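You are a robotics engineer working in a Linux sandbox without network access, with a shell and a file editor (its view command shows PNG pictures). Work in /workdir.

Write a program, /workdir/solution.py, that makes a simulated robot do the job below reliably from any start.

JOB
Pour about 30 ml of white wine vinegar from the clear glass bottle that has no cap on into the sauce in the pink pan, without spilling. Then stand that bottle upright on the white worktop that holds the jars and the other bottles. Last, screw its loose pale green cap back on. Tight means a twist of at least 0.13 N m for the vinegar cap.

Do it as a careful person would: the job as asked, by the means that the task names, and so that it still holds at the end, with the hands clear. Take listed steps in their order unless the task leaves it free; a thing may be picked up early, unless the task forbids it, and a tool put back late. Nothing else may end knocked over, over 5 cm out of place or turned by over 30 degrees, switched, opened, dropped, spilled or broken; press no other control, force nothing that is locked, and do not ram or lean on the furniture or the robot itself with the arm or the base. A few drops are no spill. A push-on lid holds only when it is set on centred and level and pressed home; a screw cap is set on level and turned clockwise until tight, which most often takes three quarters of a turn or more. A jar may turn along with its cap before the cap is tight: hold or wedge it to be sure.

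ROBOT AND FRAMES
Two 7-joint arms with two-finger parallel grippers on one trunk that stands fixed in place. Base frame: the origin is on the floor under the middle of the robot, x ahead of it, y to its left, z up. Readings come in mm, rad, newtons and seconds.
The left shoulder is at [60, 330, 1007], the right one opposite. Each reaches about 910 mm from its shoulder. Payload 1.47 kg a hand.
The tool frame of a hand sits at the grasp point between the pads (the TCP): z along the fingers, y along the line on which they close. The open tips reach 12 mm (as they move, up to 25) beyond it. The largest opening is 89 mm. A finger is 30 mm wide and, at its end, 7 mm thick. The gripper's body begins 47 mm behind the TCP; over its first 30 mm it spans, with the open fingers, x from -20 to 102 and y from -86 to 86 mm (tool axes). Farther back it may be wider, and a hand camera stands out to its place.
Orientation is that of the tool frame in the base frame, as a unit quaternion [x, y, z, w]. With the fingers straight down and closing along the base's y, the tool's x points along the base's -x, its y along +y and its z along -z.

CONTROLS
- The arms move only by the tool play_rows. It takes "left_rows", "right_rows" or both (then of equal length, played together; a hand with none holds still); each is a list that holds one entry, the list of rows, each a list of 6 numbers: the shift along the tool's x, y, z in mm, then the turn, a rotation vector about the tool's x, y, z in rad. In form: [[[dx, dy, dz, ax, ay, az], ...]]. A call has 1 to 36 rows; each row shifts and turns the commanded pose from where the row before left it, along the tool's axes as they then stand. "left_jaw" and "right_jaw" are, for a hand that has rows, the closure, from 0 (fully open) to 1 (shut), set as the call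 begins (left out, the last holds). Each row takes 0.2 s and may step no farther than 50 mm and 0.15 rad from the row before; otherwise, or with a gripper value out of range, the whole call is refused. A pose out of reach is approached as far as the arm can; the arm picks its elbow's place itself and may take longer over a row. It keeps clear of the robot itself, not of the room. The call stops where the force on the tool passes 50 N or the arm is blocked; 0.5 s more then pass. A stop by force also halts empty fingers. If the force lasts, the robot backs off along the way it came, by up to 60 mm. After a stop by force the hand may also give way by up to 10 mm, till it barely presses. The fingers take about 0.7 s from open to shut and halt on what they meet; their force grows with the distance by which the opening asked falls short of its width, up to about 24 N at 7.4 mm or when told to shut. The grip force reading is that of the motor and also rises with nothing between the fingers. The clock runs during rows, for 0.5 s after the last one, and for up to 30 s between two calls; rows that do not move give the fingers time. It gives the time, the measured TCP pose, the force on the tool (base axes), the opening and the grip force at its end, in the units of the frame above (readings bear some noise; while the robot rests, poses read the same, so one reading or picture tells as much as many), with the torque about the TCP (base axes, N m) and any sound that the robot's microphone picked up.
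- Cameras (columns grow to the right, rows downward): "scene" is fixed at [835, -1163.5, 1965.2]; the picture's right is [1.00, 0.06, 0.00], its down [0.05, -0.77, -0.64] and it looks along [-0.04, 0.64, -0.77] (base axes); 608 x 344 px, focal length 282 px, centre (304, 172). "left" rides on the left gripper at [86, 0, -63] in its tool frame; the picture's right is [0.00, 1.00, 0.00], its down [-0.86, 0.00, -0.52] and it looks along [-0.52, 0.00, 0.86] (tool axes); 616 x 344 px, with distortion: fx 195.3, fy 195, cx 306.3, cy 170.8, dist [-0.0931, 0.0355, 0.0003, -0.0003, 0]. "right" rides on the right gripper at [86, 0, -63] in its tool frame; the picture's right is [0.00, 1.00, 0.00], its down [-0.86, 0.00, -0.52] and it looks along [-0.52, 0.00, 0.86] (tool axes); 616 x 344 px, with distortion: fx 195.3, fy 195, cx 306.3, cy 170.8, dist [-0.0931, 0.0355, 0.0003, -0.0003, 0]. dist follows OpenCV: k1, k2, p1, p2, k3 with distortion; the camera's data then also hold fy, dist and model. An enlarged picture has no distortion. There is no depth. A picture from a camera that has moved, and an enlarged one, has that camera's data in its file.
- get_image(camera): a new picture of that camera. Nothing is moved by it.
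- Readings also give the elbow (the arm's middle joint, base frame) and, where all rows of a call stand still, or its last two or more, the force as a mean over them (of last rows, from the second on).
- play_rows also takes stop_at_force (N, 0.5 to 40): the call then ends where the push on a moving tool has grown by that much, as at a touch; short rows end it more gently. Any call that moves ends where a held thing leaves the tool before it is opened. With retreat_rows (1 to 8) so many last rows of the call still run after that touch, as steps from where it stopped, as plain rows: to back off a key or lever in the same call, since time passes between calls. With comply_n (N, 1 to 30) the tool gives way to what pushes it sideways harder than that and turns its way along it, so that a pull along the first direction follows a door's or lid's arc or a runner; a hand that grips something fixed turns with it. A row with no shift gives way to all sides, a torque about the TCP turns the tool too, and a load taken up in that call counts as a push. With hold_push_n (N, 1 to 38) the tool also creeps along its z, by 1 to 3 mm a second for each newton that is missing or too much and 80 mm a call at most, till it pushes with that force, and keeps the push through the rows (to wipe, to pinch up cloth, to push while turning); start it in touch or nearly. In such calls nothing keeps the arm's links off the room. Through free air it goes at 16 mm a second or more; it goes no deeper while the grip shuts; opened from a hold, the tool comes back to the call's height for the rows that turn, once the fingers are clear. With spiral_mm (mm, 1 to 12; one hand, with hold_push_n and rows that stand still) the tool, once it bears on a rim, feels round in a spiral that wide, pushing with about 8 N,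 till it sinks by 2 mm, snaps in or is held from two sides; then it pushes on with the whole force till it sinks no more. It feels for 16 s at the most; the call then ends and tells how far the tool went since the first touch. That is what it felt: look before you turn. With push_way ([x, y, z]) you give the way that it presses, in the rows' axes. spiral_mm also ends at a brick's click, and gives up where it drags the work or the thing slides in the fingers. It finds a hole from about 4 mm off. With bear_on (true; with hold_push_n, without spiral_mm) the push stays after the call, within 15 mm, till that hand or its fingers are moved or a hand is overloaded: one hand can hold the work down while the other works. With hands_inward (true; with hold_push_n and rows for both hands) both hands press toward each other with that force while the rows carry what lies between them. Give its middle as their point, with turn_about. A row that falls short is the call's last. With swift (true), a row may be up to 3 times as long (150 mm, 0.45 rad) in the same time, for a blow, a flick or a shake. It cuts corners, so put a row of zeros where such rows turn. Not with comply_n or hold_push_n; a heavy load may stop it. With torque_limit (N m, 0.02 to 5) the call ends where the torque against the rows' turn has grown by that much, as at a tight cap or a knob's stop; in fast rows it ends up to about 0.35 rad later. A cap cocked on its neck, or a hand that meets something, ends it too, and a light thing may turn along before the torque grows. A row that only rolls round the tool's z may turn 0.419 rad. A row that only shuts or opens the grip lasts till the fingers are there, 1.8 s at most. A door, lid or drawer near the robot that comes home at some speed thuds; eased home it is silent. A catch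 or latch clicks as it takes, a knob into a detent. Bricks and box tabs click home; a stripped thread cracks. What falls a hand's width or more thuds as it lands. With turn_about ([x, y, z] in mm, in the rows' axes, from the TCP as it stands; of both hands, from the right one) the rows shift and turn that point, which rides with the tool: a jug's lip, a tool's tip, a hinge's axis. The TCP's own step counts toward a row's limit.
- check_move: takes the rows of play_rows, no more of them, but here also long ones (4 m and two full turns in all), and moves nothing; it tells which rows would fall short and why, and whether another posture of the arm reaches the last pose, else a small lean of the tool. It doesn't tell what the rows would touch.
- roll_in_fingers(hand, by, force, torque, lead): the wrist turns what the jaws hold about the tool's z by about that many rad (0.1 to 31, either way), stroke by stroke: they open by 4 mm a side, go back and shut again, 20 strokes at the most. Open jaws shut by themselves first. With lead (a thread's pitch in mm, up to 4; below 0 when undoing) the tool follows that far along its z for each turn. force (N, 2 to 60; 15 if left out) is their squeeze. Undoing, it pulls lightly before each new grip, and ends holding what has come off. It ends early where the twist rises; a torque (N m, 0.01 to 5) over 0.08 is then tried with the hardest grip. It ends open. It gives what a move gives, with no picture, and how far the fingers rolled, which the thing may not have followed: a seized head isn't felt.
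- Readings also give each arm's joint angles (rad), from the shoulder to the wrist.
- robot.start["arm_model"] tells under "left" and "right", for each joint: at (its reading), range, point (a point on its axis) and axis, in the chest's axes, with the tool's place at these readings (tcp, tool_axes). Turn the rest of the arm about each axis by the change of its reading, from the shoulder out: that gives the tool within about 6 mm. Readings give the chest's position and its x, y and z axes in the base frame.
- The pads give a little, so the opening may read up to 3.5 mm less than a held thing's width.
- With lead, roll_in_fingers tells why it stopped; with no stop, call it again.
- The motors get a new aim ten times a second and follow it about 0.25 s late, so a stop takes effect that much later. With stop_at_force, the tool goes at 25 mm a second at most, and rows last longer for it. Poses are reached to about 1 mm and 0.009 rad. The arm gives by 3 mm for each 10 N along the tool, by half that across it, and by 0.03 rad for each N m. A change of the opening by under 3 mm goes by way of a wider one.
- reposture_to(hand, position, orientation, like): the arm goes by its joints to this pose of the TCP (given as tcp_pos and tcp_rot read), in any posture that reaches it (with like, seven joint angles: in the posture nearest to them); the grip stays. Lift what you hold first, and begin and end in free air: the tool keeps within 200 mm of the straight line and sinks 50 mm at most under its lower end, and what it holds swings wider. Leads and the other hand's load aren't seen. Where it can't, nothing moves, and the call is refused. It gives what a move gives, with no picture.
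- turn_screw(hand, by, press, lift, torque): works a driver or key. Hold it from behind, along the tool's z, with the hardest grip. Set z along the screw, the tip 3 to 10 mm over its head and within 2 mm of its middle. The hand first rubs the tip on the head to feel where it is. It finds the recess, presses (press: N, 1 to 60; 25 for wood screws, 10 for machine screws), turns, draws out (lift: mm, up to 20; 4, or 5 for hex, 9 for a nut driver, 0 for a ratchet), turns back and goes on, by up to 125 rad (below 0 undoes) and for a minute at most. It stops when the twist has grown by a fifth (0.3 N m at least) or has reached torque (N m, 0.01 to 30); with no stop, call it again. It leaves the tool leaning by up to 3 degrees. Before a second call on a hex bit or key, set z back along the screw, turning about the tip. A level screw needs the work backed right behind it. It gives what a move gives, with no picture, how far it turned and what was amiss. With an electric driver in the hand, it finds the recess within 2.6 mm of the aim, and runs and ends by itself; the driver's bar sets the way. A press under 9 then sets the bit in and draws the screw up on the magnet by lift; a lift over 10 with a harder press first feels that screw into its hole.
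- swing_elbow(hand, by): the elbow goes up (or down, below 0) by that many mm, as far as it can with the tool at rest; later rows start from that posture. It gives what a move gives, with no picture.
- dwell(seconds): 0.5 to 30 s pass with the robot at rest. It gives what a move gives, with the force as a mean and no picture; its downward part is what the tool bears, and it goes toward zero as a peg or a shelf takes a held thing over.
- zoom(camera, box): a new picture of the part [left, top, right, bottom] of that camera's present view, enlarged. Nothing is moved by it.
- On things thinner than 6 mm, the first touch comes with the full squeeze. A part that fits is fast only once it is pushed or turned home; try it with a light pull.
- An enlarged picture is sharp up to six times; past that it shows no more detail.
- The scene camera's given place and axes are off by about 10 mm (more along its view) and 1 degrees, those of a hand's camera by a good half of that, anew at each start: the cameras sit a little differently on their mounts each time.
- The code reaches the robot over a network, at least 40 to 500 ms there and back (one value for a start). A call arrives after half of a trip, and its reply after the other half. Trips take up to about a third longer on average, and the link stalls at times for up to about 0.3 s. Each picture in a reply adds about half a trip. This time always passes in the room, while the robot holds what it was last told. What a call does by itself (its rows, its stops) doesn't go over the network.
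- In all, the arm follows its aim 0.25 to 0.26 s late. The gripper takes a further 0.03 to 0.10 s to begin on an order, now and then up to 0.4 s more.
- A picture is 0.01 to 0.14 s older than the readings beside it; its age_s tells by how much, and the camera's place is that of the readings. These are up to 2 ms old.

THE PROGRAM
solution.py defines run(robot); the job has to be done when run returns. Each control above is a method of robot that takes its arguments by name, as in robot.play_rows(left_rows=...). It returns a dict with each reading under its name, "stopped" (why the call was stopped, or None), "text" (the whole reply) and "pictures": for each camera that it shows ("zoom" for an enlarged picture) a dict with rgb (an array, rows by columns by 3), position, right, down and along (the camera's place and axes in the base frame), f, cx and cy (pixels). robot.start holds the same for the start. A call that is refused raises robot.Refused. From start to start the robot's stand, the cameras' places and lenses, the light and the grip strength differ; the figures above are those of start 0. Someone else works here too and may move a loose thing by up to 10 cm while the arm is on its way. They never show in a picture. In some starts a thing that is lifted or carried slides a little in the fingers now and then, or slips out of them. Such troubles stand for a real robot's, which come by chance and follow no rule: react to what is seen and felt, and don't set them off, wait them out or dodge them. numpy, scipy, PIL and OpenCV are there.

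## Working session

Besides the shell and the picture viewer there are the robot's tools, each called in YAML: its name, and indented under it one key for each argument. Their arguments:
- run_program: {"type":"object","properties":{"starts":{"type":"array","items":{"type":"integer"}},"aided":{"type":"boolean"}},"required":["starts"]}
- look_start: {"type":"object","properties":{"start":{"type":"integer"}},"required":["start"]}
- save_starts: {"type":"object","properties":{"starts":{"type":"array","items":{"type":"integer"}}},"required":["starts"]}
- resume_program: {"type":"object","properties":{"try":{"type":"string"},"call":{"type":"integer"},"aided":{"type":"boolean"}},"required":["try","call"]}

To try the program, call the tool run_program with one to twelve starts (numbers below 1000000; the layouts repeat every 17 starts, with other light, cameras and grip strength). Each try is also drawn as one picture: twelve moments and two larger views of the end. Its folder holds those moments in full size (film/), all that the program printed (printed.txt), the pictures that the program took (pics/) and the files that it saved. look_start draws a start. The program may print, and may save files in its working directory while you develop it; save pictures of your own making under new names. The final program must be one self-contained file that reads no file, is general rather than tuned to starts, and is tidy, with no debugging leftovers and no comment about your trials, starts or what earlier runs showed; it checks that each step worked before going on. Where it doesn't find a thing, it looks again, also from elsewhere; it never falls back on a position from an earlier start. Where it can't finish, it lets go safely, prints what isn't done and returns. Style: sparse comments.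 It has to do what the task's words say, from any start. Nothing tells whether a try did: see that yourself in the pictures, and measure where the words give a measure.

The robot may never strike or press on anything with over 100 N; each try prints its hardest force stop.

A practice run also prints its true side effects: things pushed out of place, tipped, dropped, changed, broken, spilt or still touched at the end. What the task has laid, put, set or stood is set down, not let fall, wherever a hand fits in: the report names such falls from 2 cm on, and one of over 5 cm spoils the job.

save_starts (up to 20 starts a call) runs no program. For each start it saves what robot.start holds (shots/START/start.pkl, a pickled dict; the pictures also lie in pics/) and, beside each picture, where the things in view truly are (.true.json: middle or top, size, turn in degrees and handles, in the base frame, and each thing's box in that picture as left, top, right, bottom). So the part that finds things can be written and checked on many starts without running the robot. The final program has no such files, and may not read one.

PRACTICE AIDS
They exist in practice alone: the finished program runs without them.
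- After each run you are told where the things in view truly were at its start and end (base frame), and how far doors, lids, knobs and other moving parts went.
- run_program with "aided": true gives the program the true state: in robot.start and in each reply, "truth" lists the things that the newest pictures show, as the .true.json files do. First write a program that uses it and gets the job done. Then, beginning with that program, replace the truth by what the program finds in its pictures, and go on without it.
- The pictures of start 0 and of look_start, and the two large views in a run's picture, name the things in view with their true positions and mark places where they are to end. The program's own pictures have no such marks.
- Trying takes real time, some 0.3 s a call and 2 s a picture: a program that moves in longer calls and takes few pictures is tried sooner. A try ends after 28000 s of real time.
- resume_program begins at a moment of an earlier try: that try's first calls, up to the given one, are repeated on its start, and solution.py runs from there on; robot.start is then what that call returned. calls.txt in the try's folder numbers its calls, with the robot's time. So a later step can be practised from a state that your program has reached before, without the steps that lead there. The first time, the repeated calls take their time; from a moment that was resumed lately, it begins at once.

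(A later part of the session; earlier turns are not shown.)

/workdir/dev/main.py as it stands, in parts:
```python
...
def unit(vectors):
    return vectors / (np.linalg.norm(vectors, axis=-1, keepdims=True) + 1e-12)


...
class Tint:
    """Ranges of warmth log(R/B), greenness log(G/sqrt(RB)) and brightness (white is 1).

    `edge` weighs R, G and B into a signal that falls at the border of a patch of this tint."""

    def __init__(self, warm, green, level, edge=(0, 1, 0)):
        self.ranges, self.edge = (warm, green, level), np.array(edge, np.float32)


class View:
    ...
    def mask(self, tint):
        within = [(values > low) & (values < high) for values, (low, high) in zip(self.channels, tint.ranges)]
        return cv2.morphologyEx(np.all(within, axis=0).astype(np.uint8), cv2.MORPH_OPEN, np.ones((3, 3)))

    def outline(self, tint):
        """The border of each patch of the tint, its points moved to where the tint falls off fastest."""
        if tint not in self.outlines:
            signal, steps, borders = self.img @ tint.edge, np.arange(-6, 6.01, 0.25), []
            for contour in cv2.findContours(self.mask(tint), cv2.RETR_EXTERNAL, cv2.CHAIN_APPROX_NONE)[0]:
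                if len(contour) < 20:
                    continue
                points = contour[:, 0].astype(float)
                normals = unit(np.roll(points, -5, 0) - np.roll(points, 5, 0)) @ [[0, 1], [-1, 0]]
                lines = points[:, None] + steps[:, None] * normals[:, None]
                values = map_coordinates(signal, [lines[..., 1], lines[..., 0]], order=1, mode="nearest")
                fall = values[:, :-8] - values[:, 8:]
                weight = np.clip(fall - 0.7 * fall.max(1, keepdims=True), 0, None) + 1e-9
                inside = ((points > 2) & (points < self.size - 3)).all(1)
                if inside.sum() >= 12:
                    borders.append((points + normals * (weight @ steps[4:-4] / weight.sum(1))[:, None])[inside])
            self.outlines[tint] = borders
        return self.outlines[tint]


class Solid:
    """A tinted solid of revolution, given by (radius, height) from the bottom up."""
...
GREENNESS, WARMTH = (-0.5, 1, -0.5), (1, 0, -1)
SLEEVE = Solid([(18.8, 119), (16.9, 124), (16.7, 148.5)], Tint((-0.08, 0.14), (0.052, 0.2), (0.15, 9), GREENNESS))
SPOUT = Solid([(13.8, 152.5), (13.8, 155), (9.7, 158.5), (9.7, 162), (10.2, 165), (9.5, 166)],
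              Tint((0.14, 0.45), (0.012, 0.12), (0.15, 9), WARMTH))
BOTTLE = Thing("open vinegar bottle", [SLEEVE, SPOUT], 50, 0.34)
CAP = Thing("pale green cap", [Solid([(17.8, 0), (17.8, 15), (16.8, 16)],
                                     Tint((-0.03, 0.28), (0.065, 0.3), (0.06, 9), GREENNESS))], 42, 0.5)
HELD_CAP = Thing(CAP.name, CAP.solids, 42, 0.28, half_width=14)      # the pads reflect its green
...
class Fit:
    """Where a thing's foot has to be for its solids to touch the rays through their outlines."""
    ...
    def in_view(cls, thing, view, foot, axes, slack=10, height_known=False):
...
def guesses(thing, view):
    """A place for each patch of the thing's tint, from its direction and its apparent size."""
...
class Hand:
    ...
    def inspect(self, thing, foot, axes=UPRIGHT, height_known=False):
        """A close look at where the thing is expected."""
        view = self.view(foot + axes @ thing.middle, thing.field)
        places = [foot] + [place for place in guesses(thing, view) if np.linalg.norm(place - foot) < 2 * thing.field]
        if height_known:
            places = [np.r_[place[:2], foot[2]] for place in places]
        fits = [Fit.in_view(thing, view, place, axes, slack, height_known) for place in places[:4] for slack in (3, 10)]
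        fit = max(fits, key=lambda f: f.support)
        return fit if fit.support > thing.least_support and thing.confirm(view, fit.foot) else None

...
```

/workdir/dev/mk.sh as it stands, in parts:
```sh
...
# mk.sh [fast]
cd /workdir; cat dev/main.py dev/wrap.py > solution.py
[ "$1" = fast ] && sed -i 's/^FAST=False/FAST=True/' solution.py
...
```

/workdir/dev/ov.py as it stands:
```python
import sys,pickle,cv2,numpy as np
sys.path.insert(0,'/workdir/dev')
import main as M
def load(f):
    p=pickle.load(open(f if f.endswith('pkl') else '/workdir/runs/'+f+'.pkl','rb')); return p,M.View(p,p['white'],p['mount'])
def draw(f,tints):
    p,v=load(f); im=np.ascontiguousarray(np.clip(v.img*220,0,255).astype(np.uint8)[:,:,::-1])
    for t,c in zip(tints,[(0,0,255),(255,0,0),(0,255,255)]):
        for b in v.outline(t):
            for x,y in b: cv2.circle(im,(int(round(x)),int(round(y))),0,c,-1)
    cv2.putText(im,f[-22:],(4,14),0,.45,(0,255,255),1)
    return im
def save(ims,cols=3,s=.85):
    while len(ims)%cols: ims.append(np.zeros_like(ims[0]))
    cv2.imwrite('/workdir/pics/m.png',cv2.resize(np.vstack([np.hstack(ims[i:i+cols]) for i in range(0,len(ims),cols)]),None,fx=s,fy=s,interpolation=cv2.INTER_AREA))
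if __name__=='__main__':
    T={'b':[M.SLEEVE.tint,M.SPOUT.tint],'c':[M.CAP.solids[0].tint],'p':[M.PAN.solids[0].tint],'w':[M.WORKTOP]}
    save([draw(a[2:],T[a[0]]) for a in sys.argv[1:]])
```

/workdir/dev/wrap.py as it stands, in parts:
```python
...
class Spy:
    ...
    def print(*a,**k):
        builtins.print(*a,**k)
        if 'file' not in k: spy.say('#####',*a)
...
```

```bash
cd /workdir; rm -f pics/m.png; python3 dev/ov.py b:015_start41/p07 b:015_start41/p14 b:015_start41/p21; python3 - <<'E'
import sys; sys.path.insert(0,'/workdir/dev')
import main as M, ov, numpy as np
np.set_printoptions(precision=1,suppress=True)
for n in('07','14','21'):
    p,v=ov.load('015_start41/p'+n); _,foot,axes,a,k=p['ask']
    print(n,foot,M.guesses(M.BOTTLE,v))
    for pl in [foot]+M.guesses(M.BOTTLE,v):
        for sl in(3,10,25):
            f=M.Fit.in_view(M.BOTTLE,v,pl,axes,sl); print('   ',pl,sl,f.foot,round(f.support,2),[len(o[2]) for o in f.outlines])
E
```

```text
07 [382.2 169.2 930.3] [array([360.4, 125.1, 931.1]), array([313.6, 145.8, 903.1]), array([358.8, 164.3, 915.8]), array([290.5, 181.3, 897.2]), array([324. , 188.3, 861.3]), array([394.1, 163.1, 912.8]), array([284.6, 237.7, 860.1]), array([444.2, 325.5, 928.8])]
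    [382.2 169.2 930.3] 3 [379.5 152.3 942.2] 0.1 [34, 45]
    [382.2 169.2 930.3] 10 [376.2  61.7 993.7] 0.1 [55, 236]
    [382.2 169.2 930.3] 25 [ 375.4   19.3 1010.6] 0.03 [459, 566]
    [360.4 125.1 931.1] 3 [363.6 117.  937.9] 0.43 [77, 346]
    [360.4 125.1 931.1] 10 [366.   90.6 965.5] 0.48 [105, 589]
    [360.4 125.1 931.1] 25 [ 373.9   23.3 1009. ] 0.11 [266, 2040]
    [313.6 145.8 903.1] 3 [314.9 141.8 905.6] 0.25 [189]
    [313.6 145.8 903.1] 10 [324.  131.4 921.3] 0.35 [300]
    [313.6 145.8 903.1] 25 [335.5 116.8 936.7] 0.38 [376]
    [358.8 164.3 915.8] 3 [359.5 161.3 918.6] 0.32 [61, 159]
    [358.8 164.3 915.8] 10 [363.3 120.6 946.2] 0.44 [95, 337]
    [358.8 164.3 915.8] 25 [ 376.    17.  1011.3] -0.0 [325, 1788]
    [290.5 181.3 897.2] 3 [295.5 173.4 902.6] 0.31 [197]
    [290.5 181.3 897.2] 10 [308.2 155.7 913. ] 0.28 [202]
    [290.5 181.3 897.2] 25 [319.3 132.7 928.7] 0.23 [197]
    [324.  188.3 861.3] 3 [324.2 187.2 864.3] 0.22 [116]
    [324.  188.3 861.3] 10 [351.4 115.8 922.8] 0.22 [203]
    [324.  188.3 861.3] 25 [349.3 131.5 916.9] 0.37 [299]
    [394.1 163.1 912.8] 3 [393.8 156.4 923.6] 0.68 [197, 284]
    [394.1 163.1 912.8] 10 [393.7 155.9 923.8] 0.71 [217, 284]
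    [394.1 163.1 912.8] 25 [393.4 153.6 925.1] 0.77 [275, 285]
    [284.6 237.7 860.1] 3 [300.3 202.7 882.9] 0.39 [207]
    [284.6 237.7 860.1] 10 [323.8 157.7 913.1] 0.34 [237]
    [284.6 237.7 860.1] 25 [323.6 157.9 913. ] 0.33 [235]
    [444.2 325.5 928.8] 3 [444.7 326.7 929.4] 0.12 [46]
    [444.2 325.5 928.8] 10 [440.7 311.8 933.6] 0.11 [46]
    [444.2 325.5 928.8] 25 [440.9 311.3 933.8] 0.11 [47]
14 [382.3 169.4 930.7] [array([342.1, 106.6, 940.1]), array([366.4,  98. , 945.7]), array([299.1, 175.4, 875.9]), array([394.1, 163.3, 912.8]), array([345.6, 288.1, 843.6]), array([442.3, 313.4, 932.4])]
    [382.3 169.4 930.7] 3 [380.5 150.1 943.2] 0.12 [38, 55]
    [382.3 169.4 930.7] 10 [376.4  65.3 992.4] 0.09 [51, 202]
    [382.3 169.4 930.7] 25 [ 375.6   18.7 1011.6] 0.03 [473, 546]
    [342.1 106.6 940.1] 3 [340.2 109.6 940.6] 0.34 [356]
    [342.1 106.6 940.1] 10 [338.3 116.2 936.9] 0.34 [336]
    [342.1 106.6 940.1] 25 [358.5  92.6 961.9] 0.31 [451]
    [366.4  98.  945.7] 3 [366.5  93.8 948.4] 0.33 [51, 357]
    [366.4  98.  945.7] 10 [366.5  87.2 965.4] 0.47 [96, 608]
    [366.4  98.  945.7] 25 [371.6  76.6 974.3] 0.3 [64, 511]
    [299.1 175.4 875.9] 3 [298.9 174.  878.9] 0.22 [132]
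    [299.1 175.4 875.9] 10 [317.  147.5 907.3] 0.31 [223]
    [299.1 175.4 875.9] 25 [319.9 138.6 915.7] 0.31 [247]
    [394.1 163.3 912.8] 3 [393.9 156.9 923.6] 0.69 [204, 278]
    [394.1 163.3 912.8] 10 [393.8 156.4 923.8] 0.71 [221, 280]
    [394.1 163.3 912.8] 25 [392.4 149.5 928.6] 0.53 [221, 175]
    [345.6 288.1 843.6] 3 [350.4 258.5 862.5] 0.28 [30, 82]
    [345.6 288.1 843.6] 10 [355.  212.3 890.8] 0.26 [38, 91]
    [345.6 288.1 843.6] 25 [363.3 180.7 915.4] 0.14 [19, 66]
    [442.3 313.4 932.4] 3 [444.5 325.6 930.2] 0.13 [51]
    [442.3 313.4 932.4] 10 [444.4 324.9 930.4] 0.13 [51]
    [442.3 313.4 932.4] 25 [443.9 323.2 930.9] 0.13 [52]
21 [382.3 169.2 930.3] [array([368.7,  74.3, 970.7]), array([312.9, 146. , 902.6]), array([334.8, 157. , 893.2]), array([393.8, 163.9, 912.8]), array([442.3, 315.2, 932. ])]
    [382.3 169.2 930.3] 3 [380.6 154.4 940.3] 0.13 [38, 59]
    [382.3 169.2 930.3] 10 [378.7 117.7 963.8] 0.14 [66, 86]
    [382.3 169.2 930.3] 25 [ 375.3   18.5 1011.5] 0.03 [463, 467]
    [368.7  74.3 970.7] 3 [367.   77.6 974.7] 0.41 [122, 636]
    [368.7  74.3 970.7] 10 [ 373.9   24.1 1010.3] 0.12 [430, 2807]
    [368.7  74.3 970.7] 25 [ 375.8   16.8 1012.1] 0.02 [578, 3667]
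    [312.9 146.  902.6] 3 [323.1 131.1 917.4] 0.3 [252]
    [312.9 146.  902.6] 10 [330.8 120.9 930.4] 0.34 [327]
    [312.9 146.  902.6] 25 [336.9 116.2 935.9] 0.35 [353]
    [334.8 157.  893.2] 3 [336.8 153.8 900.5] 0.28 [192]
    [334.8 157.  893.2] 10 [353.2 110.2 938.1] 0.31 [316]
    [334.8 157.  893.2] 25 [349.1 119.7 934.2] 0.44 [427]
    [393.8 163.9 912.8] 3 [393.5 155.4 924.4] 0.81 [296, 283]
    [393.8 163.9 912.8] 10 [393.5 155.3 924.5] 0.81 [297, 283]
    [393.8 163.9 912.8] 25 [393.3 154.4 924.9] 0.81 [299, 284]
    [442.3 315.2 932. ] 3 [441.7 307.7 935.4] 0.12 [50]
    [442.3 315.2 932. ] 10 [436.5 288.  941. ] 0.1 [47]
    [442.3 315.2 932. ] 25 [436.5 287.8 941.1] 0.1 [47]
```

View /workdir/pics/m.png

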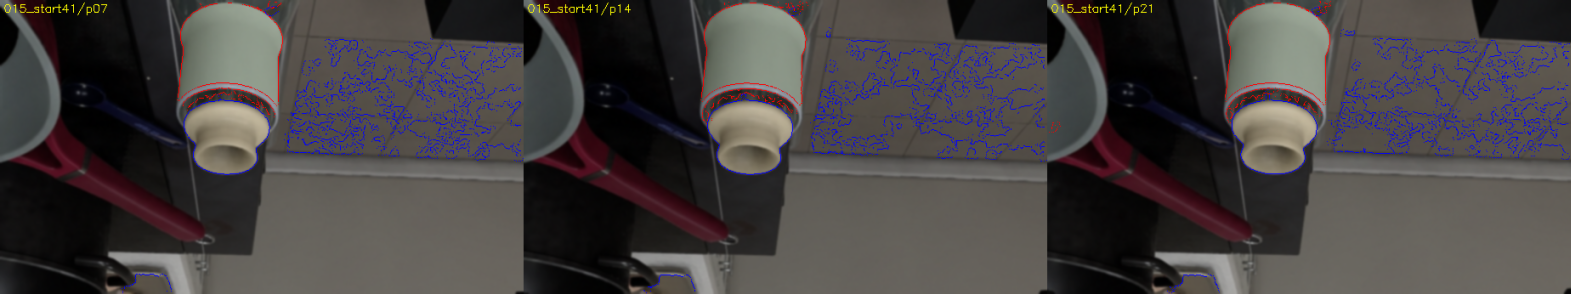

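```bash
cd /workdir; nproc; cat > dev/t9.py <<'E'
import sys,glob,pickle,cv2,numpy as np,re
sys.path.insert(0,'/workdir/dev')
import main as M, ov
from multiprocessing import Pool
from scipy.ndimage import map_coordinates
TH={'open vinegar bottle':M.BOTTLE,'pale green cap':M.CAP,'held':M.HELD_CAP,'pan':M.PAN}
def strengths(v,tint):
    signal, steps, out = v.img @ tint.edge, np.arange(-6, 6.01, 0.25), []
    for contour in cv2.findContours(v.mask(tint), cv2.RETR_EXTERNAL, cv2.CHAIN_APPROX_NONE)[0]:
        if len(contour) < 20: continue
        points = contour[:, 0].astype(float)
        normals = M.unit(np.roll(points, -5, 0) - np.roll(points, 5, 0)) @ [[0, 1], [-1, 0]]
        lines = points[:, None] + steps[:, None] * normals[:, None]
        values = map_coordinates(signal, [lines[..., 1], lines[..., 0]], order=1, mode="nearest")
        fall = values[:, :-8] - values[:, 8:]
        weight = np.clip(fall - 0.7 * fall.max(1, keepdims=True), 0, None) + 1e-9
        inside = ((points > 2) & (points < v.size - 3)).all(1)
        if inside.sum()>=12:
            out.append(np.c_[(points + normals * (weight @ steps[4:-4] / weight.sum(1))[:, None]),fall.max(1)][inside])
    return out
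def one(f):
    p,v=ov.load(f)
    if not p.get('ask'): return []
    name,foot,axes,a,k=p['ask']; th=TH[name]
    places=[foot]+[pl for pl in M.guesses(th,v) if np.linalg.norm(pl-foot)<2*th.field]
    hk=k.get('height_known',False)
    if hk: places=[np.r_[pl[:2],foot[2]] for pl in places]
    fit=max([M.Fit.in_view(th,v,pl,axes,sl,hk) for pl in places for sl in (3,10)],key=lambda f:f.support)
    res=[]
    for _,solid,pix in fit.outlines:
        bs=strengths(v,solid.tint); S=set(map(tuple,pix.round(4)))
        inl=[];med=[]
        for b in bs:
            m=np.array([tuple(x) in S for x in b[:,:2].round(4)])
            inl+=list(b[m,2]); med.append((m.mean(),len(b),np.median(b[:,2])))
        res.append((name+str(th.solids.index(solid)),f,np.percentile(inl,[10,50]),med))
    return res
if __name__=='__main__':
    fs=sorted(glob.glob('/workdir/runs/015_start*/p*.pkl'))
    with Pool(8) as P: R=sum(P.map(one,fs),[])
    pickle.dump(R,open('/tmp/t9.pkl','wb'))
    np.set_printoptions(precision=4,suppress=True,linewidth=200)
    for n in sorted({r[0] for r in R}):
        rr=[r for r in R if r[0]==n]
        p10=np.array([r[2][0] for r in rr]); p50=np.array([r[2][1] for r in rr])
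        false=np.array([m[2] for r in rr for m in r[3] if m[0]<0.05])
        print(n,len(rr),'inlier p10',np.percentile(p10,[0,5,50]),'p50',np.percentile(p50,[0,5,50]),'false border median',len(false),np.percentile(false,[25,50,75,90]) if len(false) else '')
    print([ (round(m[0],2),m[1],round(m[2],4)) for r in R if '41/p07' in r[1] and r[0].endswith('1') for m in r[3]])
E
time OMP_NUM_THREADS=1 OPENBLAS_NUM_THREADS=1 python3 dev/t9.py
```

```text
2
held0 36 inlier p10 [0.0028 0.0034 0.0088] p50 [0.0132 0.0135 0.0199] false border median 96 [0.0036 0.0065 0.017  0.0276]
open vinegar bottle0 270 inlier p10 [0.0009 0.0023 0.0139] p50 [0.0059 0.0128 0.0209] false border median 825 [0.0028 0.0035 0.005  0.01  ]
open vinegar bottle1 270 inlier p10 [0.0018 0.0185 0.0385] p50 [0.0174 0.0358 0.0535] false border median 1775 [0.0035 0.0163 0.0351 0.0456]
pale green cap0 96 inlier p10 [0.007  0.0075 0.0135] p50 [0.0151 0.017  0.0275] false border median 31 [0.0046 0.0061 0.0086 0.0094]
pan0 26 inlier p10 [0.1093 0.1231 0.2062] p50 [0.2012 0.205  0.2507] false border median 156 [0.0297 0.0857 0.1318 0.1684]
[(np.float64(0.0), 73, np.float64(0.02)), (np.float64(0.0), 26, np.float64(0.0042)), (np.float64(0.0), 22, np.float64(0.0049)), (np.float64(0.0), 24, np.float64(0.0053)), (np.float64(0.0), 31, np.float64(0.0031)), (np.float64(0.0), 21, np.float64(0.0025)), (np.float64(0.0), 23, np.float64(0.003)), (np.float64(0.0), 54, np.float64(0.0041)), (np.float64(0.0), 29, np.float64(0.0033)), (np.float64(0.0), 23, np.float64(0.0028)), (np.float64(0.0), 23, np.float64(0.0039)), (np.float64(0.0), 561, np.float64(0.0034)), (np.float64(0.0), 283, np.float64(0.003)), (np.float64(0.0), 414, np.float64(0.0034)), (np.float64(0.0), 85, np.float64(0.0036)), (np.float64(0.99), 287, np.float64(0.0633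)), (np.float64(0.0), 23, np.float64(0.0028)), (np.float64(0.0), 61, np.float64(0.0028)), (np.float64(0.0), 61, np.float64(0.0025)), (np.float64(0.0), 29, np.float64(0.003)), (np.float64(0.0), 27, np.float64(0.0015)), (np.float64(0.0), 708, np.float64(0.0029)), (np.float64(0.0), 24, np.float64(0.0029)), (np.float64(0.0), 20, np.float64(0.0026)), (np.float64(0.0), 67, np.float64(0.0043)), (np.float64(0.0), 306, np.float64(0.0033)), (np.float64(0.0), 675, np.float64(0.0037)), (np.float64(0.0), 42, np.float64(0.003)), (np.float64(0.0), 95, np.float64(0.004)), (np.float64(0.0), 21, np.float64(0.0029)), (np.float64(0.0), 30, np.float64(0.0044)), (np.float64(0.0), 26, np.float64(0.0244))]
real	4m53.669s
user	9m28.069s
sys	0m3.463s
```

```bash
cd /workdir; for s in 54 55; do grep -B9 -A16 'Setback' runs/015_start$s/log.txt | grep -v ' pic ' | cut -c1-230; echo; done
```

```text
      open vinegar bottle [441.9 170.7 913.8] sup 0.87 tool [-68.3   0.9  51.8]  1.0s
23 53.3 lift_bottle>grip_bottle>move l [442.2 170.2 981.6]  88.7 0.1 [ 2.2  0.4 -1.2  2.4 -1.2  1.4  2.5]  
      open vinegar bottle [444.5 173.5 914.4] sup 0.72 tool [-67.2  -0.9   4. ]  1.2s
25 56.7 lift_bottle>grip_bottle>set_jaw l [441.8 170.4 981.5]  50.8 25.2 [ 2.2  0.4 -1.2  2.4 -1.2  1.4  2.5]  
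26 59.0 lift_bottle>move l [ 442.5  170.  1106.3]  50.8 26.0 [ 2.8  0.5 -1.9  2.4 -1.2  1.4  2.2]  
      open vinegar bottle [ 446.3  171.5 1015.3] sup 0.78 tool [-91.    1.1   4. ]  1.0s
##### Setback: the bottle has slipped
28 61.3 raise_right_hand>move r [ 429.7 -250.5 1179.8]  88.6 0.1 [ 0.5 -0.3 -0.2  1.7 -0.1  1.7 -2.9]  
      open vinegar bottle [ 445.8  171.6 1015.2] sup 0.77 tool [-91.    1.    3.6]  1.4s
30 69.2 lift_bottle>release_bottle>touch_down l [ 442.3  170.6 1007.7]  50.8 25.6 [ 2.4  0.4 -1.4  2.4 -1.1  1.3  2.4]  ['stopped in row 27 (left hand): the force on the tool changed by as much as was asked; the commanded pose now
31 70.7 lift_bottle>release_bottle>set_jaw l [ 442.1  170.4 1007.6]  88.4 0.0 [ 2.4  0.4 -1.4  2.4 -1.1  1.3  2.4]  
32 72.7 lift_bottle>release_bottle>back_off>move l [ 378.5  105.4 1008.2]  88.4 0.0 [ 2.4  0.5 -1.3  2.3 -0.9  1.5  2.3]  
      open vinegar bottle [441.1 170.1 914.5] sup 0.79 tool [-93.6  -1.9  90.2]  1.1s
34 75.2 lift_bottle>grip_bottle>move l [374.5 103.6 982.4]  88.4 0.0 [ 2.4  0.6 -1.2  2.3 -0.9  1.5  2.4]  
      open vinegar bottle [440.9 169.7 913.2] sup 0.84 tool [-69.2   0.4  93.7]  1.3s
36 78.1 lift_bottle>grip_bottle>move l [405.8 132.7 980.6]  88.4 0.0 [ 2.3  0.6 -1.2  2.4 -1.   1.4  2.4]  
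      open vinegar bottle [442.8 171.3 914.1] sup 0.88 tool [-66.7  -0.8  53.2]  1.1s
38 81.0 lift_bottle>grip_bottle>move l [442.9 171.7 982.1]  88.4 0.0 [ 2.3  0.5 -1.3  2.4 -1.1  1.3  2.4]  

      open vinegar bottle [389.5 167.3 912.9] sup 0.84 tool [-70.6   0.8  91.7]  1.3s
21 47.7 lift_bottle>grip_bottle>move l [352.  133.9 981. ]  88.9 0.0 [ 2.3  0.2 -1.   2.4 -1.1  1.7  2.6]  
      open vinegar bottle [391.3 168.8 913.9] sup 0.85 tool [-67.    0.4  52.6]  1.3s
23 50.6 lift_bottle>grip_bottle>move l [391.9 168.5 981.6]  88.9 0.0 [ 2.2  0.1 -1.   2.5 -1.2  1.6  2.6]  
      open vinegar bottle [393.9 171.3 914.2] sup 0.70 tool [-67.4  -0.6   3.5]  1.4s
25 53.9 lift_bottle>grip_bottle>set_jaw l [391.7 168.4 981.6]  51.2 28.2 [ 2.2  0.1 -1.   2.5 -1.2  1.6  2.6]  
26 56.1 lift_bottle>move l [ 391.9  168.8 1106.7]  19.4 28.0 [ 2.2 -0.4 -0.9  2.4 -1.5  2.1  2.3]  
##### Setback: the bottle has slipped
27 56.9 raise_right_hand>move r [ 430.3 -249.9 1180.1]  88.9 0.0 [ 0.6 -0.3 -0.3  1.7 -0.1  1.7 -2.8]  
28 58.5 lift_bottle>release_bottle>touch_down l [ 391.9  168.8 1094.8]  19.4 28.0 [ 2.2 -0.3 -0.9  2.5 -1.4  2.1  2.3]  ['stopped in row 5 (left hand): the force on the tool changed by as much as was asked; the commanded pose now 
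29 60.0 lift_bottle>release_bottle>set_jaw l [ 391.9  169.7 1094.9]  88.5 0.1 [ 2.2 -0.3 -0.9  2.5 -1.4  2.1  2.3]  
30 61.8 lift_bottle>release_bottle>back_off>move l [ 322.3  106.4 1094.7]  88.5 0.1 [ 2.3 -0.1 -0.8  2.3 -1.2  2.1  2.4]  
      open vinegar bottle [394.  171.  917.5] sup 0.69 tool [-177.7   -0.5   95.6]  1.4s
32 65.3 lift_bottle>grip_bottle>move l [323.8 106.9 985.9]  88.5 0.0 [ 2.3  0.3 -0.9  2.4 -1.   1.7  2.5]  
      open vinegar bottle [393.3 169.4 913.3] sup 0.79 tool [-72.1   1.2  93.8]  0.9s
34 67.6 lift_bottle>grip_bottle>move l [356.2 136.  980.7]  88.5 0.1 [ 2.2  0.2 -0.9  2.4 -1.1  1.7  2.6]  
      open vinegar bottle [394.9 171.2 913.7] sup 0.86 tool [-66.8   0.4  52.6]  1.1s
36 70.3 lift_bottle>grip_bottle>move l [395.6 170.9 981.9]  88.5 0.0 [ 2.1  0.1 -1.   2.5 -1.2  1.7  2.6]  
      open vinegar bottle [397.5 173.4 914.5] sup 0.71 tool [-67.4  -0.5   2.7]  1.2s
38 72.9 lift_bottle>grip_bottle>set_jaw l [395.3 170.6 982. ]  51.0 27.7 [ 2.1  0.1 -1.   2.5 -1.2  1.7  2.6]  
```

```bash
cd /workdir; cp dev/main.py dev/main_v2.py; python3 - <<'E'
s=open('dev/main.py').read()
def rep(a,b,n=1):
    global s
    assert s.count(a)==n,(a,s.count(a)); s=s.replace(a,b)
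rep('''    `edge` weighs R, G and B into a signal that falls at the border of a patch of this tint."""

    def __init__(self, warm, green, level, edge=(0, 1, 0)):
        self.ranges, self.edge = (warm, green, level), np.array(edge, np.float32)
''','''    `edge` weighs R, G and B into a signal that falls by `least_fall` or more at the border of such a patch."""

    def __init__(self, warm, green, level, edge=(0, 1, 0), least_fall=0.03):
        self.ranges, self.edge, self.least_fall = (warm, green, level), np.array(edge, np.float32), least_fall
''')
rep('''                inside = ((points > 2) & (points < self.size - 3)).all(1)
                if inside.sum() >= 12:
                    borders.append((points + normals * (weight @ steps[4:-4] / weight.sum(1))[:, None])[inside])
''','''                real = ((points > 2) & (points < self.size - 3)).all(1) & (fall.max(1) > tint.least_fall)
                if real.sum() >= 12:
                    borders.append((points + normals * (weight @ steps[4:-4] / weight.sum(1))[:, None])[real])
''')
rep('''SLEEVE = Solid([(18.8, 119), (16.9, 124), (16.7, 148.5)], Tint((-0.08, 0.14), (0.052, 0.2), (0.15, 9), GREENNESS))
''','''SLEEVE = Solid([(18.8, 119), (16.9, 124), (16.7, 148.5)],
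               Tint((-0.08, 0.14), (0.052, 0.2), (0.15, 9), GREENNESS, 0.004))
''')
rep("(0.15, 9), WARMTH))","(0.15, 9), WARMTH, 0.009))")
rep("(0.06, 9), GREENNESS))], 42, 0.5)","(0.06, 9), GREENNESS, 0.003))], 42, 0.5)")
rep('''        places = [foot] + [place for place in guesses(thing, view) if np.linalg.norm(place - foot) < 2 * thing.field]
        if height_known:
            places = [np.r_[place[:2], foot[2]] for place in places]
        fits = [Fit.in_view(thing, view, place, axes, slack, height_known) for place in places[:4] for slack in (3, 10)]
''','''        places = sorted([foot, *guesses(thing, view)], key=lambda place: np.linalg.norm(place - foot))[:4]
        places = [np.r_[place[:2], foot[2] if height_known else place[2]] for place in places
                  if np.linalg.norm(place - foot) < 2 * thing.field]
        fits = [Fit.in_view(thing, view, place, axes, slack, height_known) for place in places for slack in (3, 10)]
''')
open('dev/main.py','w').write(s)
E
cat > dev/t10.py <<'E'
# regress inspect() offline against the logged result
import sys,glob,pickle,cv2,numpy as np,re
sys.path.insert(0,'/workdir/dev')
import main as M, ov
from multiprocessing import Pool
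TH={'open vinegar bottle':M.BOTTLE,'pale green cap':M.CAP,'held':M.HELD_CAP,'pan':M.PAN}
class H:
    def __init__(s,v): s.v=v
    def view(s,*a): return s.v
def one(f):
    p,v=ov.load(f)
    if not p.get('ask'): return None
    name,foot,axes,a,k=p['ask']; th=TH[name]
    fit=M.Hand.inspect(H(v),th,foot,axes,*a,**k)
    n=int(f[-6:-4]); L=open(f[:f.rindex('/')]+'/log.txt').read().split('\n')
    i=[j for j,l in enumerate(L) if f' pic {n} ' in l][0]
    m=re.search(r'\[(.*?)\] sup (\S+)',L[i+1])
    old=(np.array(m.group(1).split(),float),float(m.group(2))) if m else None
    return name,f[14:],p['where'],old,(fit.foot,fit.support) if fit else None
if __name__=='__main__':
    fs=sorted(sum((glob.glob(f'/workdir/runs/{a}/p*.pkl') for a in sys.argv[1:]),[]))
    with Pool(2) as P: R=[r for r in P.map(one,fs) if r]
    np.set_printoptions(precision=1,suppress=True,linewidth=200)
    for n in TH:
        rr=[r for r in R if r[0]==n]; ok=[r for r in rr if r[3] and r[4]]
        if not ok: continue
        d=np.array([np.linalg.norm(r[3][0]-r[4][0]) for r in ok])
        print(n,len(rr),'shift',np.percentile(d,[50,90,99]),'sup old %.2f/%.2f new %.2f/%.2f'%(min(r[3][1] for r in ok),np.median([r[3][1] for r in ok]),min(r[4][1] for r in ok),np.median([r[4][1] for r in ok])))
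        for r in rr:
            if not(r[3] and r[4]) or np.linalg.norm(r[3][0]-r[4][0])>2.5 or r[4][1]<r[3][1]-.12: print('   ',r[1],r[2][-50:],r[3],r[4] and (r[4][0],round(r[4][1],2)))
E
time OMP_NUM_THREADS=1 OPENBLAS_NUM_THREADS=1 python3 dev/t10.py '015_*'
```

```text
open vinegar bottle 270 shift [0.1 1.7 7.2] sup old 0.46/0.73 new 0.42/0.72
    015_start41/p07.pkl grip_bottle>survey_stove>survey>track>inspect>view (array([366. ,  90.6, 965.5]), 0.48) (array([393.8, 156.9, 923.2]), np.float64(0.67))
    015_start41/p14.pkl grip_bottle>survey_stove>survey>track>inspect>view (array([366.5,  87.2, 965.4]), 0.47) (array([393.9, 157.1, 923.5]), np.float64(0.68))
    015_start41/p29.pkl pour>check_bottle>bottle_sits_well>inspect>view (array([ 611.4,  268.7, 1044.3]), 0.51) (array([ 615.5,  269.8, 1042.9]), np.float64(0.54))
    015_start41/p30.pkl pour>check_bottle>bottle_sits_well>inspect>view (array([ 524.7,  404.8, 1072.4]), 0.53) (array([ 525. ,  404.1, 1069.7]), np.float64(0.45))
    015_start41/p31.pkl pour>check_bottle>bottle_sits_well>inspect>view (array([ 525.3,  404.8, 1072. ]), 0.54) (array([ 525.8,  404.4, 1069.4]), np.float64(0.48))
    015_start42/p09.pkl lift_bottle>grip_bottle>inspect>view (array([440.7, 121.7, 914.9]), 0.68) (array([437.7, 119.2, 916.4]), np.float64(0.84))
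    015_start42/p13.pkl _bottle>check_bottle>bottle_sits_well>inspect>view (array([ 433.7,  120.2, 1041.1]), 0.56) (array([ 441.5,  123.9, 1040.2]), np.float64(0.61))
    015_start43/p09.pkl lift_bottle>grip_bottle>inspect>view (array([439.3, 169. , 916.6]), 0.8) (array([441.4, 171.1, 915.6]), np.float64(0.62))
    015_start43/p12.pkl lift_bottle>grip_bottle>track>inspect>view (array([441.9, 168.7, 918.7]), 0.49) (array([444.5, 173.7, 916.5]), np.float64(0.48))
    015_start43/p13.pkl _bottle>check_bottle>bottle_sits_well>inspect>view (array([ 439.3,  171.5, 1042.8]), 0.48) (array([ 444.4,  174. , 1040.6]), np.float64(0.48))
    015_start43/p15.pkl pour>check_bottle>bottle_sits_well>inspect>view (array([ 663.2,  265.2, 1047.8]), 0.5) (array([ 666.6,  269.6, 1045.6]), np.float64(0.49))
    015_start43/p18.pkl lift_bottle>bottle_sits_well>inspect>view (array([ 664.5,  264.7, 1048.9]), 0.5) (array([ 668.1,  269.2, 1046.6]), np.float64(0.48))
    015_start43/p28.pkl lift_bottle>bottle_sits_well>inspect>view (array([ 662.7,  268.8, 1046.9]), 0.49) (array([ 668.5,  270.4, 1044.5]), np.float64(0.49))
    015_start43/p33.pkl _bottle>check_bottle>bottle_sits_well>inspect>view (array([590.5, -82.9, 941.2]), 0.49) (array([590.4, -82.9, 937.8]), np.float64(0.49))
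    015_start44/p09.pkl lift_bottle>grip_bottle>inspect>view (array([392.4, 172.6, 914.9]), 0.69) (array([388.7, 169.1, 917.1]), np.float64(0.84))
    015_start51/p09.pkl lift_bottle>grip_bottle>inspect>view (array([440. , 170. , 915.7]), 0.64) (array([441.8, 171.8, 914.7]), np.float64(0.59))
    015_start54/p09.pkl lift_bottle>grip_bottle>inspect>view (array([439.8, 169.5, 916.8]), 0.79) (array([442.5, 172.3, 915.3]), np.float64(0.6))
    015_start55/p09.pkl lift_bottle>grip_bottle>inspect>view (array([391.2, 169.8, 916. ]), 0.67) (array([389.2, 167.9, 917.1]), np.float64(0.81))
pale green cap 96 shift [0.  0.1 0.1] sup old 0.97/1.10 new 0.97/1.10
held 36 shift [0.1 0.3 0.5] sup old 0.56/0.69 new 0.53/0.65
    015_start47/p30.pkl stand_bottle>check_cap>inspect>view (array([ 598.1, -306.9, 1099.2]), 0.69) (array([ 598.1, -306.8, 1099.2]), np.float64(0.57))
pan 26 shift [0.1 0.4 2.2] sup old 0.37/0.91 new 0.37/0.91
    015_start47/p14.pkl pour>check_pan>inspect>view (array([670.8, 191.6, 989.1]), 0.53) (array([668.1, 191. , 989.1]), np.float64(0.49))
real	3m56.617s
user	7m30.459s
sys	0m3.748s
```

```bash
cd /workdir; rm -f pics/m.png; cat dev/t6.py | head -40; python3 dev/ov.py b:015_start43/p09 b:015_start43/p12 b:015_start43/p13 b:015_start43/p15 b:015_start43/p33 b:015_start41/p29 b:015_start41/p30 b:015_start42/p09 b:015_start42/p13
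```

```text
import sys; sys.path.insert(0,'/workdir/dev')
from ov import *
from main import *
np.set_printoptions(precision=1,suppress=True,linewidth=200)
TH={t.name:t for t in (BOTTLE,CAP,PAN)}
ims=[]
for f in sys.argv[1:]:
    p,v=load(f); name,foot,axes,a,k=p['ask']; th=TH[name]
    im=draw(f,[s.tint for s in th.solids])
    places = [foot] + [place for place in guesses(th, v) if np.linalg.norm(place - foot) < 2 * th.field]
    fits=[Fit.in_view(th,v,pl,axes,sl) for pl in places[:4] for sl in (3,10)]
    print(f,[(round(float(F.support),2),(F.foot-foot).round(1).tolist()) for F in fits])
    F=max(fits,key=lambda f:f.support)
    for _,_,px in F.outlines:
        for x,y in px: cv2.circle(im,(int(round(x)),int(round(y))),1,(0,255,255),-1)
    ims.append(im[:,130:490])
save(ims,4,1.1)
```

View /workdir/pics/m.png

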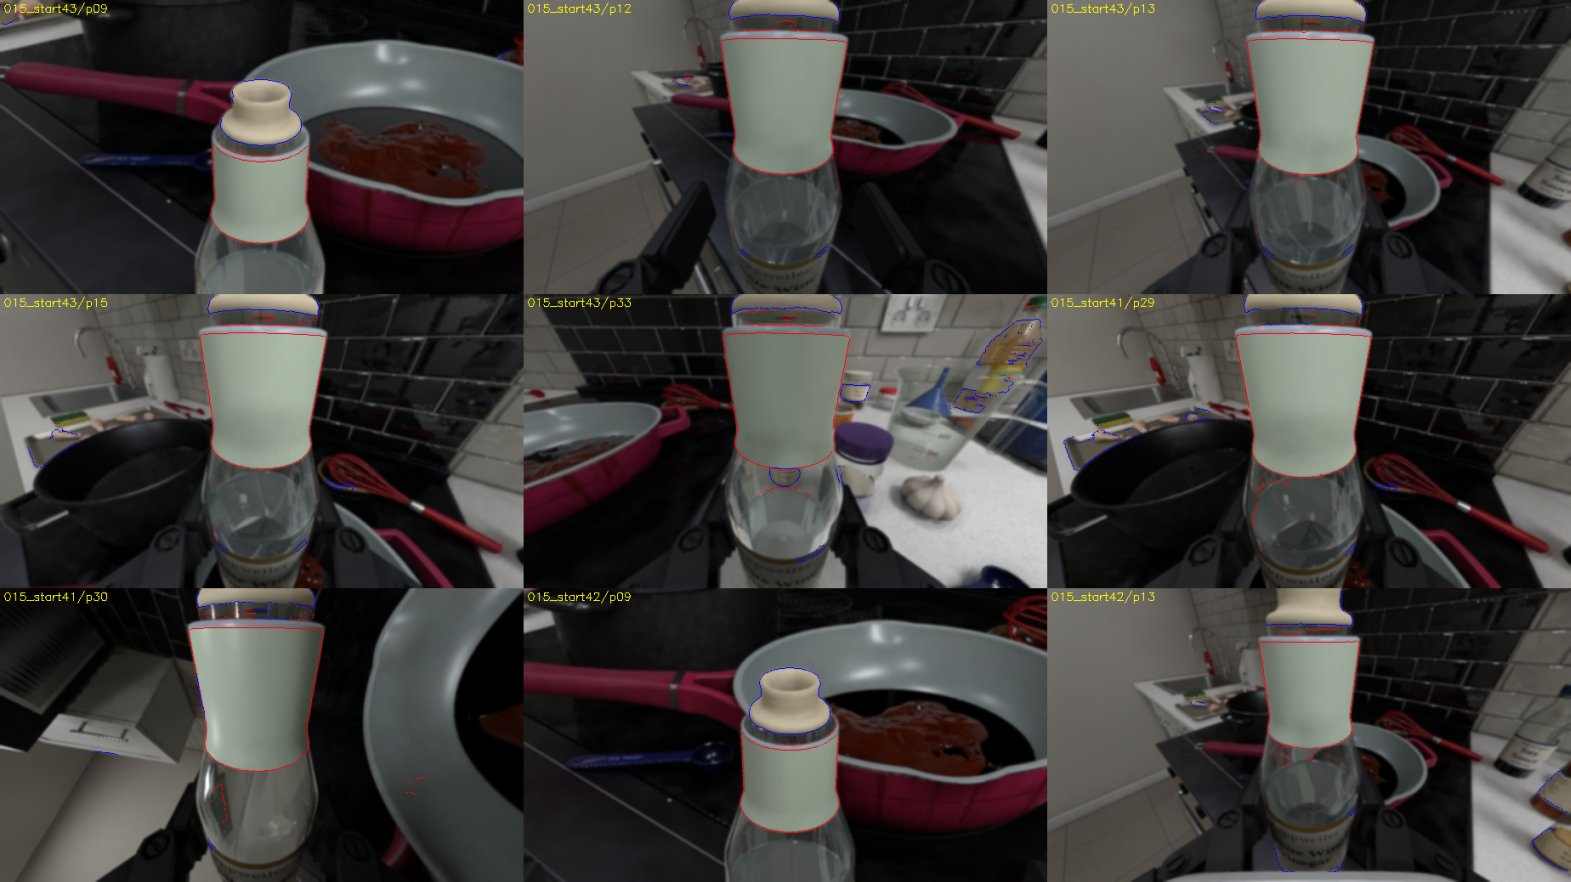

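```bash
cd /workdir; cat > dev/t11.py <<'E'
import sys,glob,pickle,cv2,numpy as np,re
sys.path.insert(0,'/workdir/dev')
import main as M, ov
from multiprocessing import Pool
def one(f):
    p,v=ov.load(f)
    s=int(f.split('start')[1].split('/')[0])%17
    off=np.array([0,0,0]) if s in(0,3,6,9) else np.array([-50,0,0]) if s in (1,4,7,10) else np.array([0,-50,0])
    w=p['where']; out=[]
    if not('scan>view' in w or 'find_room' in w or 'check_pan' in w or 'survey>track' in w): return out
    for th,true in((M.BOTTLE,[442,172,915]),(M.CAP,[580,-50,910])):
        for pl in M.guesses(th,v):
            F=M.Fit.in_view(th,v,pl,M.UPRIGHT)
            if np.linalg.norm(F.foot-off-true)>45: out.append((F.support,th.name,f[14:],w[-30:],(F.foot-off).round()))
    return out
if __name__=='__main__':
    fs=sorted(sum((glob.glob(f'/workdir/runs/{a}/p*.pkl') for a in sys.argv[1:]),[]))
    with Pool(2) as P: R=sum(P.map(one,fs),[])
    for n in(M.BOTTLE.name,M.CAP.name):
        rr=sorted([r for r in R if r[1]==n],key=lambda r:-r[0]); print(n,len(rr))
        for r in rr[:22]: print('  %.2f'%r[0],*r[2:])
E
time OMP_NUM_THREADS=1 OPENBLAS_NUM_THREADS=1 python3 dev/t11.py '015_*'
```

```text
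open vinegar bottle 386
  0.85 015_start44/p19.pkl take_cap>scan>view [ 653.  248. 1048.]
  0.80 015_start46/p14.pkl pour>check_pan>inspect>view [ 646.  253. 1043.]
  0.78 015_start41/p28.pkl pour>check_pan>inspect>view [ 651.  255. 1048.]
  0.78 015_start46/p19.pkl take_cap>scan>view [ 641.  249. 1045.]
  0.75 015_start47/p19.pkl take_cap>scan>view [ 655.  253. 1045.]
  0.75 015_start45/p19.pkl take_cap>scan>view [ 634.  246. 1057.]
  0.75 015_start41/p33.pkl take_cap>scan>view [ 646.  248. 1049.]
  0.74 015_start51/p19.pkl take_cap>scan>view [ 645.  253. 1038.]
  0.73 015_start52/p19.pkl take_cap>scan>view [ 654.  243. 1037.]
  0.70 015_start42/p19.pkl take_cap>scan>view [ 640.  248. 1051.]
  0.70 015_start43/p19.pkl take_cap>scan>view [ 645.  240. 1050.]
  0.69 015_start55/p23.pkl take_cap>scan>view [ 644.  245. 1052.]
  0.69 015_start54/p25.pkl take_cap>scan>view [ 637.  243. 1050.]
  0.68 015_start44/p14.pkl pour>check_pan>inspect>view [ 664.  269. 1045.]
  0.66 015_start40/p19.pkl take_cap>scan>view [ 646.  236. 1054.]
  0.65 015_start55/p18.pkl pour>check_pan>inspect>view [ 659.  265. 1050.]
  0.64 015_start51/p14.pkl pour>check_pan>inspect>view [ 656.  266. 1036.]
  0.63 015_start52/p14.pkl pour>check_pan>inspect>view [ 665.  262. 1036.]
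  0.63 015_start54/p20.pkl pour>check_pan>inspect>view [ 654.  267. 1048.]
  0.63 015_start47/p14.pkl pour>check_pan>inspect>view [ 664.  264. 1044.]
  0.63 015_start42/p14.pkl pour>check_pan>inspect>view [ 648.  253. 1044.]
  0.62 015_start45/p14.pkl pour>check_pan>inspect>view [ 646.  260. 1058.]
pale green cap 193
  1.13 015_start47/p03.pkl _bottle>survey_stove>scan>view [ 634. -108.  845.]
  1.12 015_start40/p01.pkl le>survey_stove>find>scan>view [636. -98. 837.]
  1.11 015_start45/p01.pkl le>survey_stove>find>scan>view [ 636. -106.  832.]
  1.10 015_start54/p01.pkl le>survey_stove>find>scan>view [632. -96. 848.]
  1.09 015_start55/p01.pkl le>survey_stove>find>scan>view [612. -93. 859.]
  1.09 015_start52/p03.pkl _bottle>survey_stove>scan>view [604. -83. 856.]
  1.08 015_start40/p03.pkl _bottle>survey_stove>scan>view [ 639. -101.  831.]
  1.08 015_start55/p03.pkl _bottle>survey_stove>scan>view [ 620. -102.  846.]
  1.08 015_start43/p03.pkl _bottle>survey_stove>scan>view [604. -85. 876.]
  1.08 015_start44/p03.pkl _bottle>survey_stove>scan>view [610. -82. 868.]
  1.08 015_start46/p01.pkl le>survey_stove>find>scan>view [626. -91. 855.]
  1.07 015_start47/p01.pkl le>survey_stove>find>scan>view [ 631. -105.  848.]
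  1.07 015_start51/p01.pkl le>survey_stove>find>scan>view [ 627. -100.  840.]
  1.06 015_start43/p01.pkl le>survey_stove>find>scan>view [613. -94. 865.]
  1.06 015_start54/p03.pkl _bottle>survey_stove>scan>view [ 635. -100.  843.]
  1.05 015_start52/p01.pkl le>survey_stove>find>scan>view [606. -87. 852.]
  1.05 015_start45/p03.pkl _bottle>survey_stove>scan>view [ 639. -110.  826.]
  1.05 015_start44/p01.pkl le>survey_stove>find>scan>view [603. -74. 879.]
  1.01 015_start51/p03.pkl _bottle>survey_stove>scan>view [616. -89. 855.]
  1.01 015_start42/p01.pkl le>survey_stove>find>scan>view [ 628. -112.  835.]
  1.01 015_start42/p03.pkl _bottle>survey_stove>scan>view [ 626. -110.  837.]
  0.95 015_start52/p29.pkl stand_bottle>find_room>view [ 582.  -87. 1096.]
real	1m7.200s
user	2m0.393s
sys	0m2.864s
```

```bash
cd /workdir; sed -i 's/if np.linalg.norm(F.foot-off-true)>45: out/if np.linalg.norm(F.foot-off-true)>45 and (np.linalg.norm(F.foot-off-[650,252,1048])>60 if th is M.BOTTLE else p["cam"]=="right" and np.linalg.norm(F.foot-off-[582,-87,1096])>40): out/; s/rr\[:22\]/rr[:12]/' dev/t11.py; OMP_NUM_THREADS=1 OPENBLAS_NUM_THREADS=1 python3 dev/t11.py '015_*'
```

```text
open vinegar bottle 362
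  0.44 015_start43/p29.pkl stand_bottle>find_room>view [ 634. -317.  845.]
  0.43 015_start43/p03.pkl _bottle>survey_stove>scan>view [ 898. -506.  782.]
  0.43 015_start46/p01.pkl le>survey_stove>find>scan>view [ 789. -335.  845.]
  0.40 015_start46/p03.pkl _bottle>survey_stove>scan>view [ 795. -340.  843.]
  0.37 015_start54/p03.pkl _bottle>survey_stove>scan>view [1152. -281.  706.]
  0.37 015_start55/p33.pkl stand_bottle>find_room>view [ 881. -431.  808.]
  0.37 015_start54/p01.pkl le>survey_stove>find>scan>view [1151. -280.  707.]
  0.36 015_start42/p29.pkl stand_bottle>find_room>view [ 883. -423.  804.]
  0.35 015_start43/p01.pkl le>survey_stove>find>scan>view [ 846. -446.  813.]
  0.34 015_start47/p01.pkl le>survey_stove>find>scan>view [514. 741. 894.]
  0.34 015_start43/p03.pkl _bottle>survey_stove>scan>view [1137. -290.  718.]
  0.33 015_start44/p29.pkl stand_bottle>find_room>view [ 870. -415.  814.]
pale green cap 40
  0.74 015_start52/p29.pkl stand_bottle>find_room>view [1078. -714.  801.]
  0.64 015_start55/p33.pkl stand_bottle>find_room>view [1004. -603.  866.]
  0.62 015_start41/p33.pkl take_cap>scan>view [ 887.  -95. 1048.]
  0.55 015_start44/p14.pkl pour>check_pan>inspect>view [891. -41. 678.]
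  0.51 015_start45/p14.pkl pour>check_pan>inspect>view [871. -80. 730.]
  0.50 015_start44/p19.pkl take_cap>scan>view [ 861.  -99. 1065.]
  0.47 015_start47/p29.pkl stand_bottle>find_room>view [ 776. -100.  727.]
  0.46 015_start45/p29.pkl stand_bottle>find_room>view [1035. -649.  842.]
  0.41 015_start40/p19.pkl take_cap>scan>view [673. -80. 967.]
  0.36 015_start42/p14.pkl pour>check_pan>inspect>view [858. -80. 761.]
  0.36 015_start41/p28.pkl pour>check_pan>inspect>view [660. -68. 979.]
  0.35 015_start45/p29.pkl stand_bottle>find_room>view [ 723.  -63. 1073.]
```

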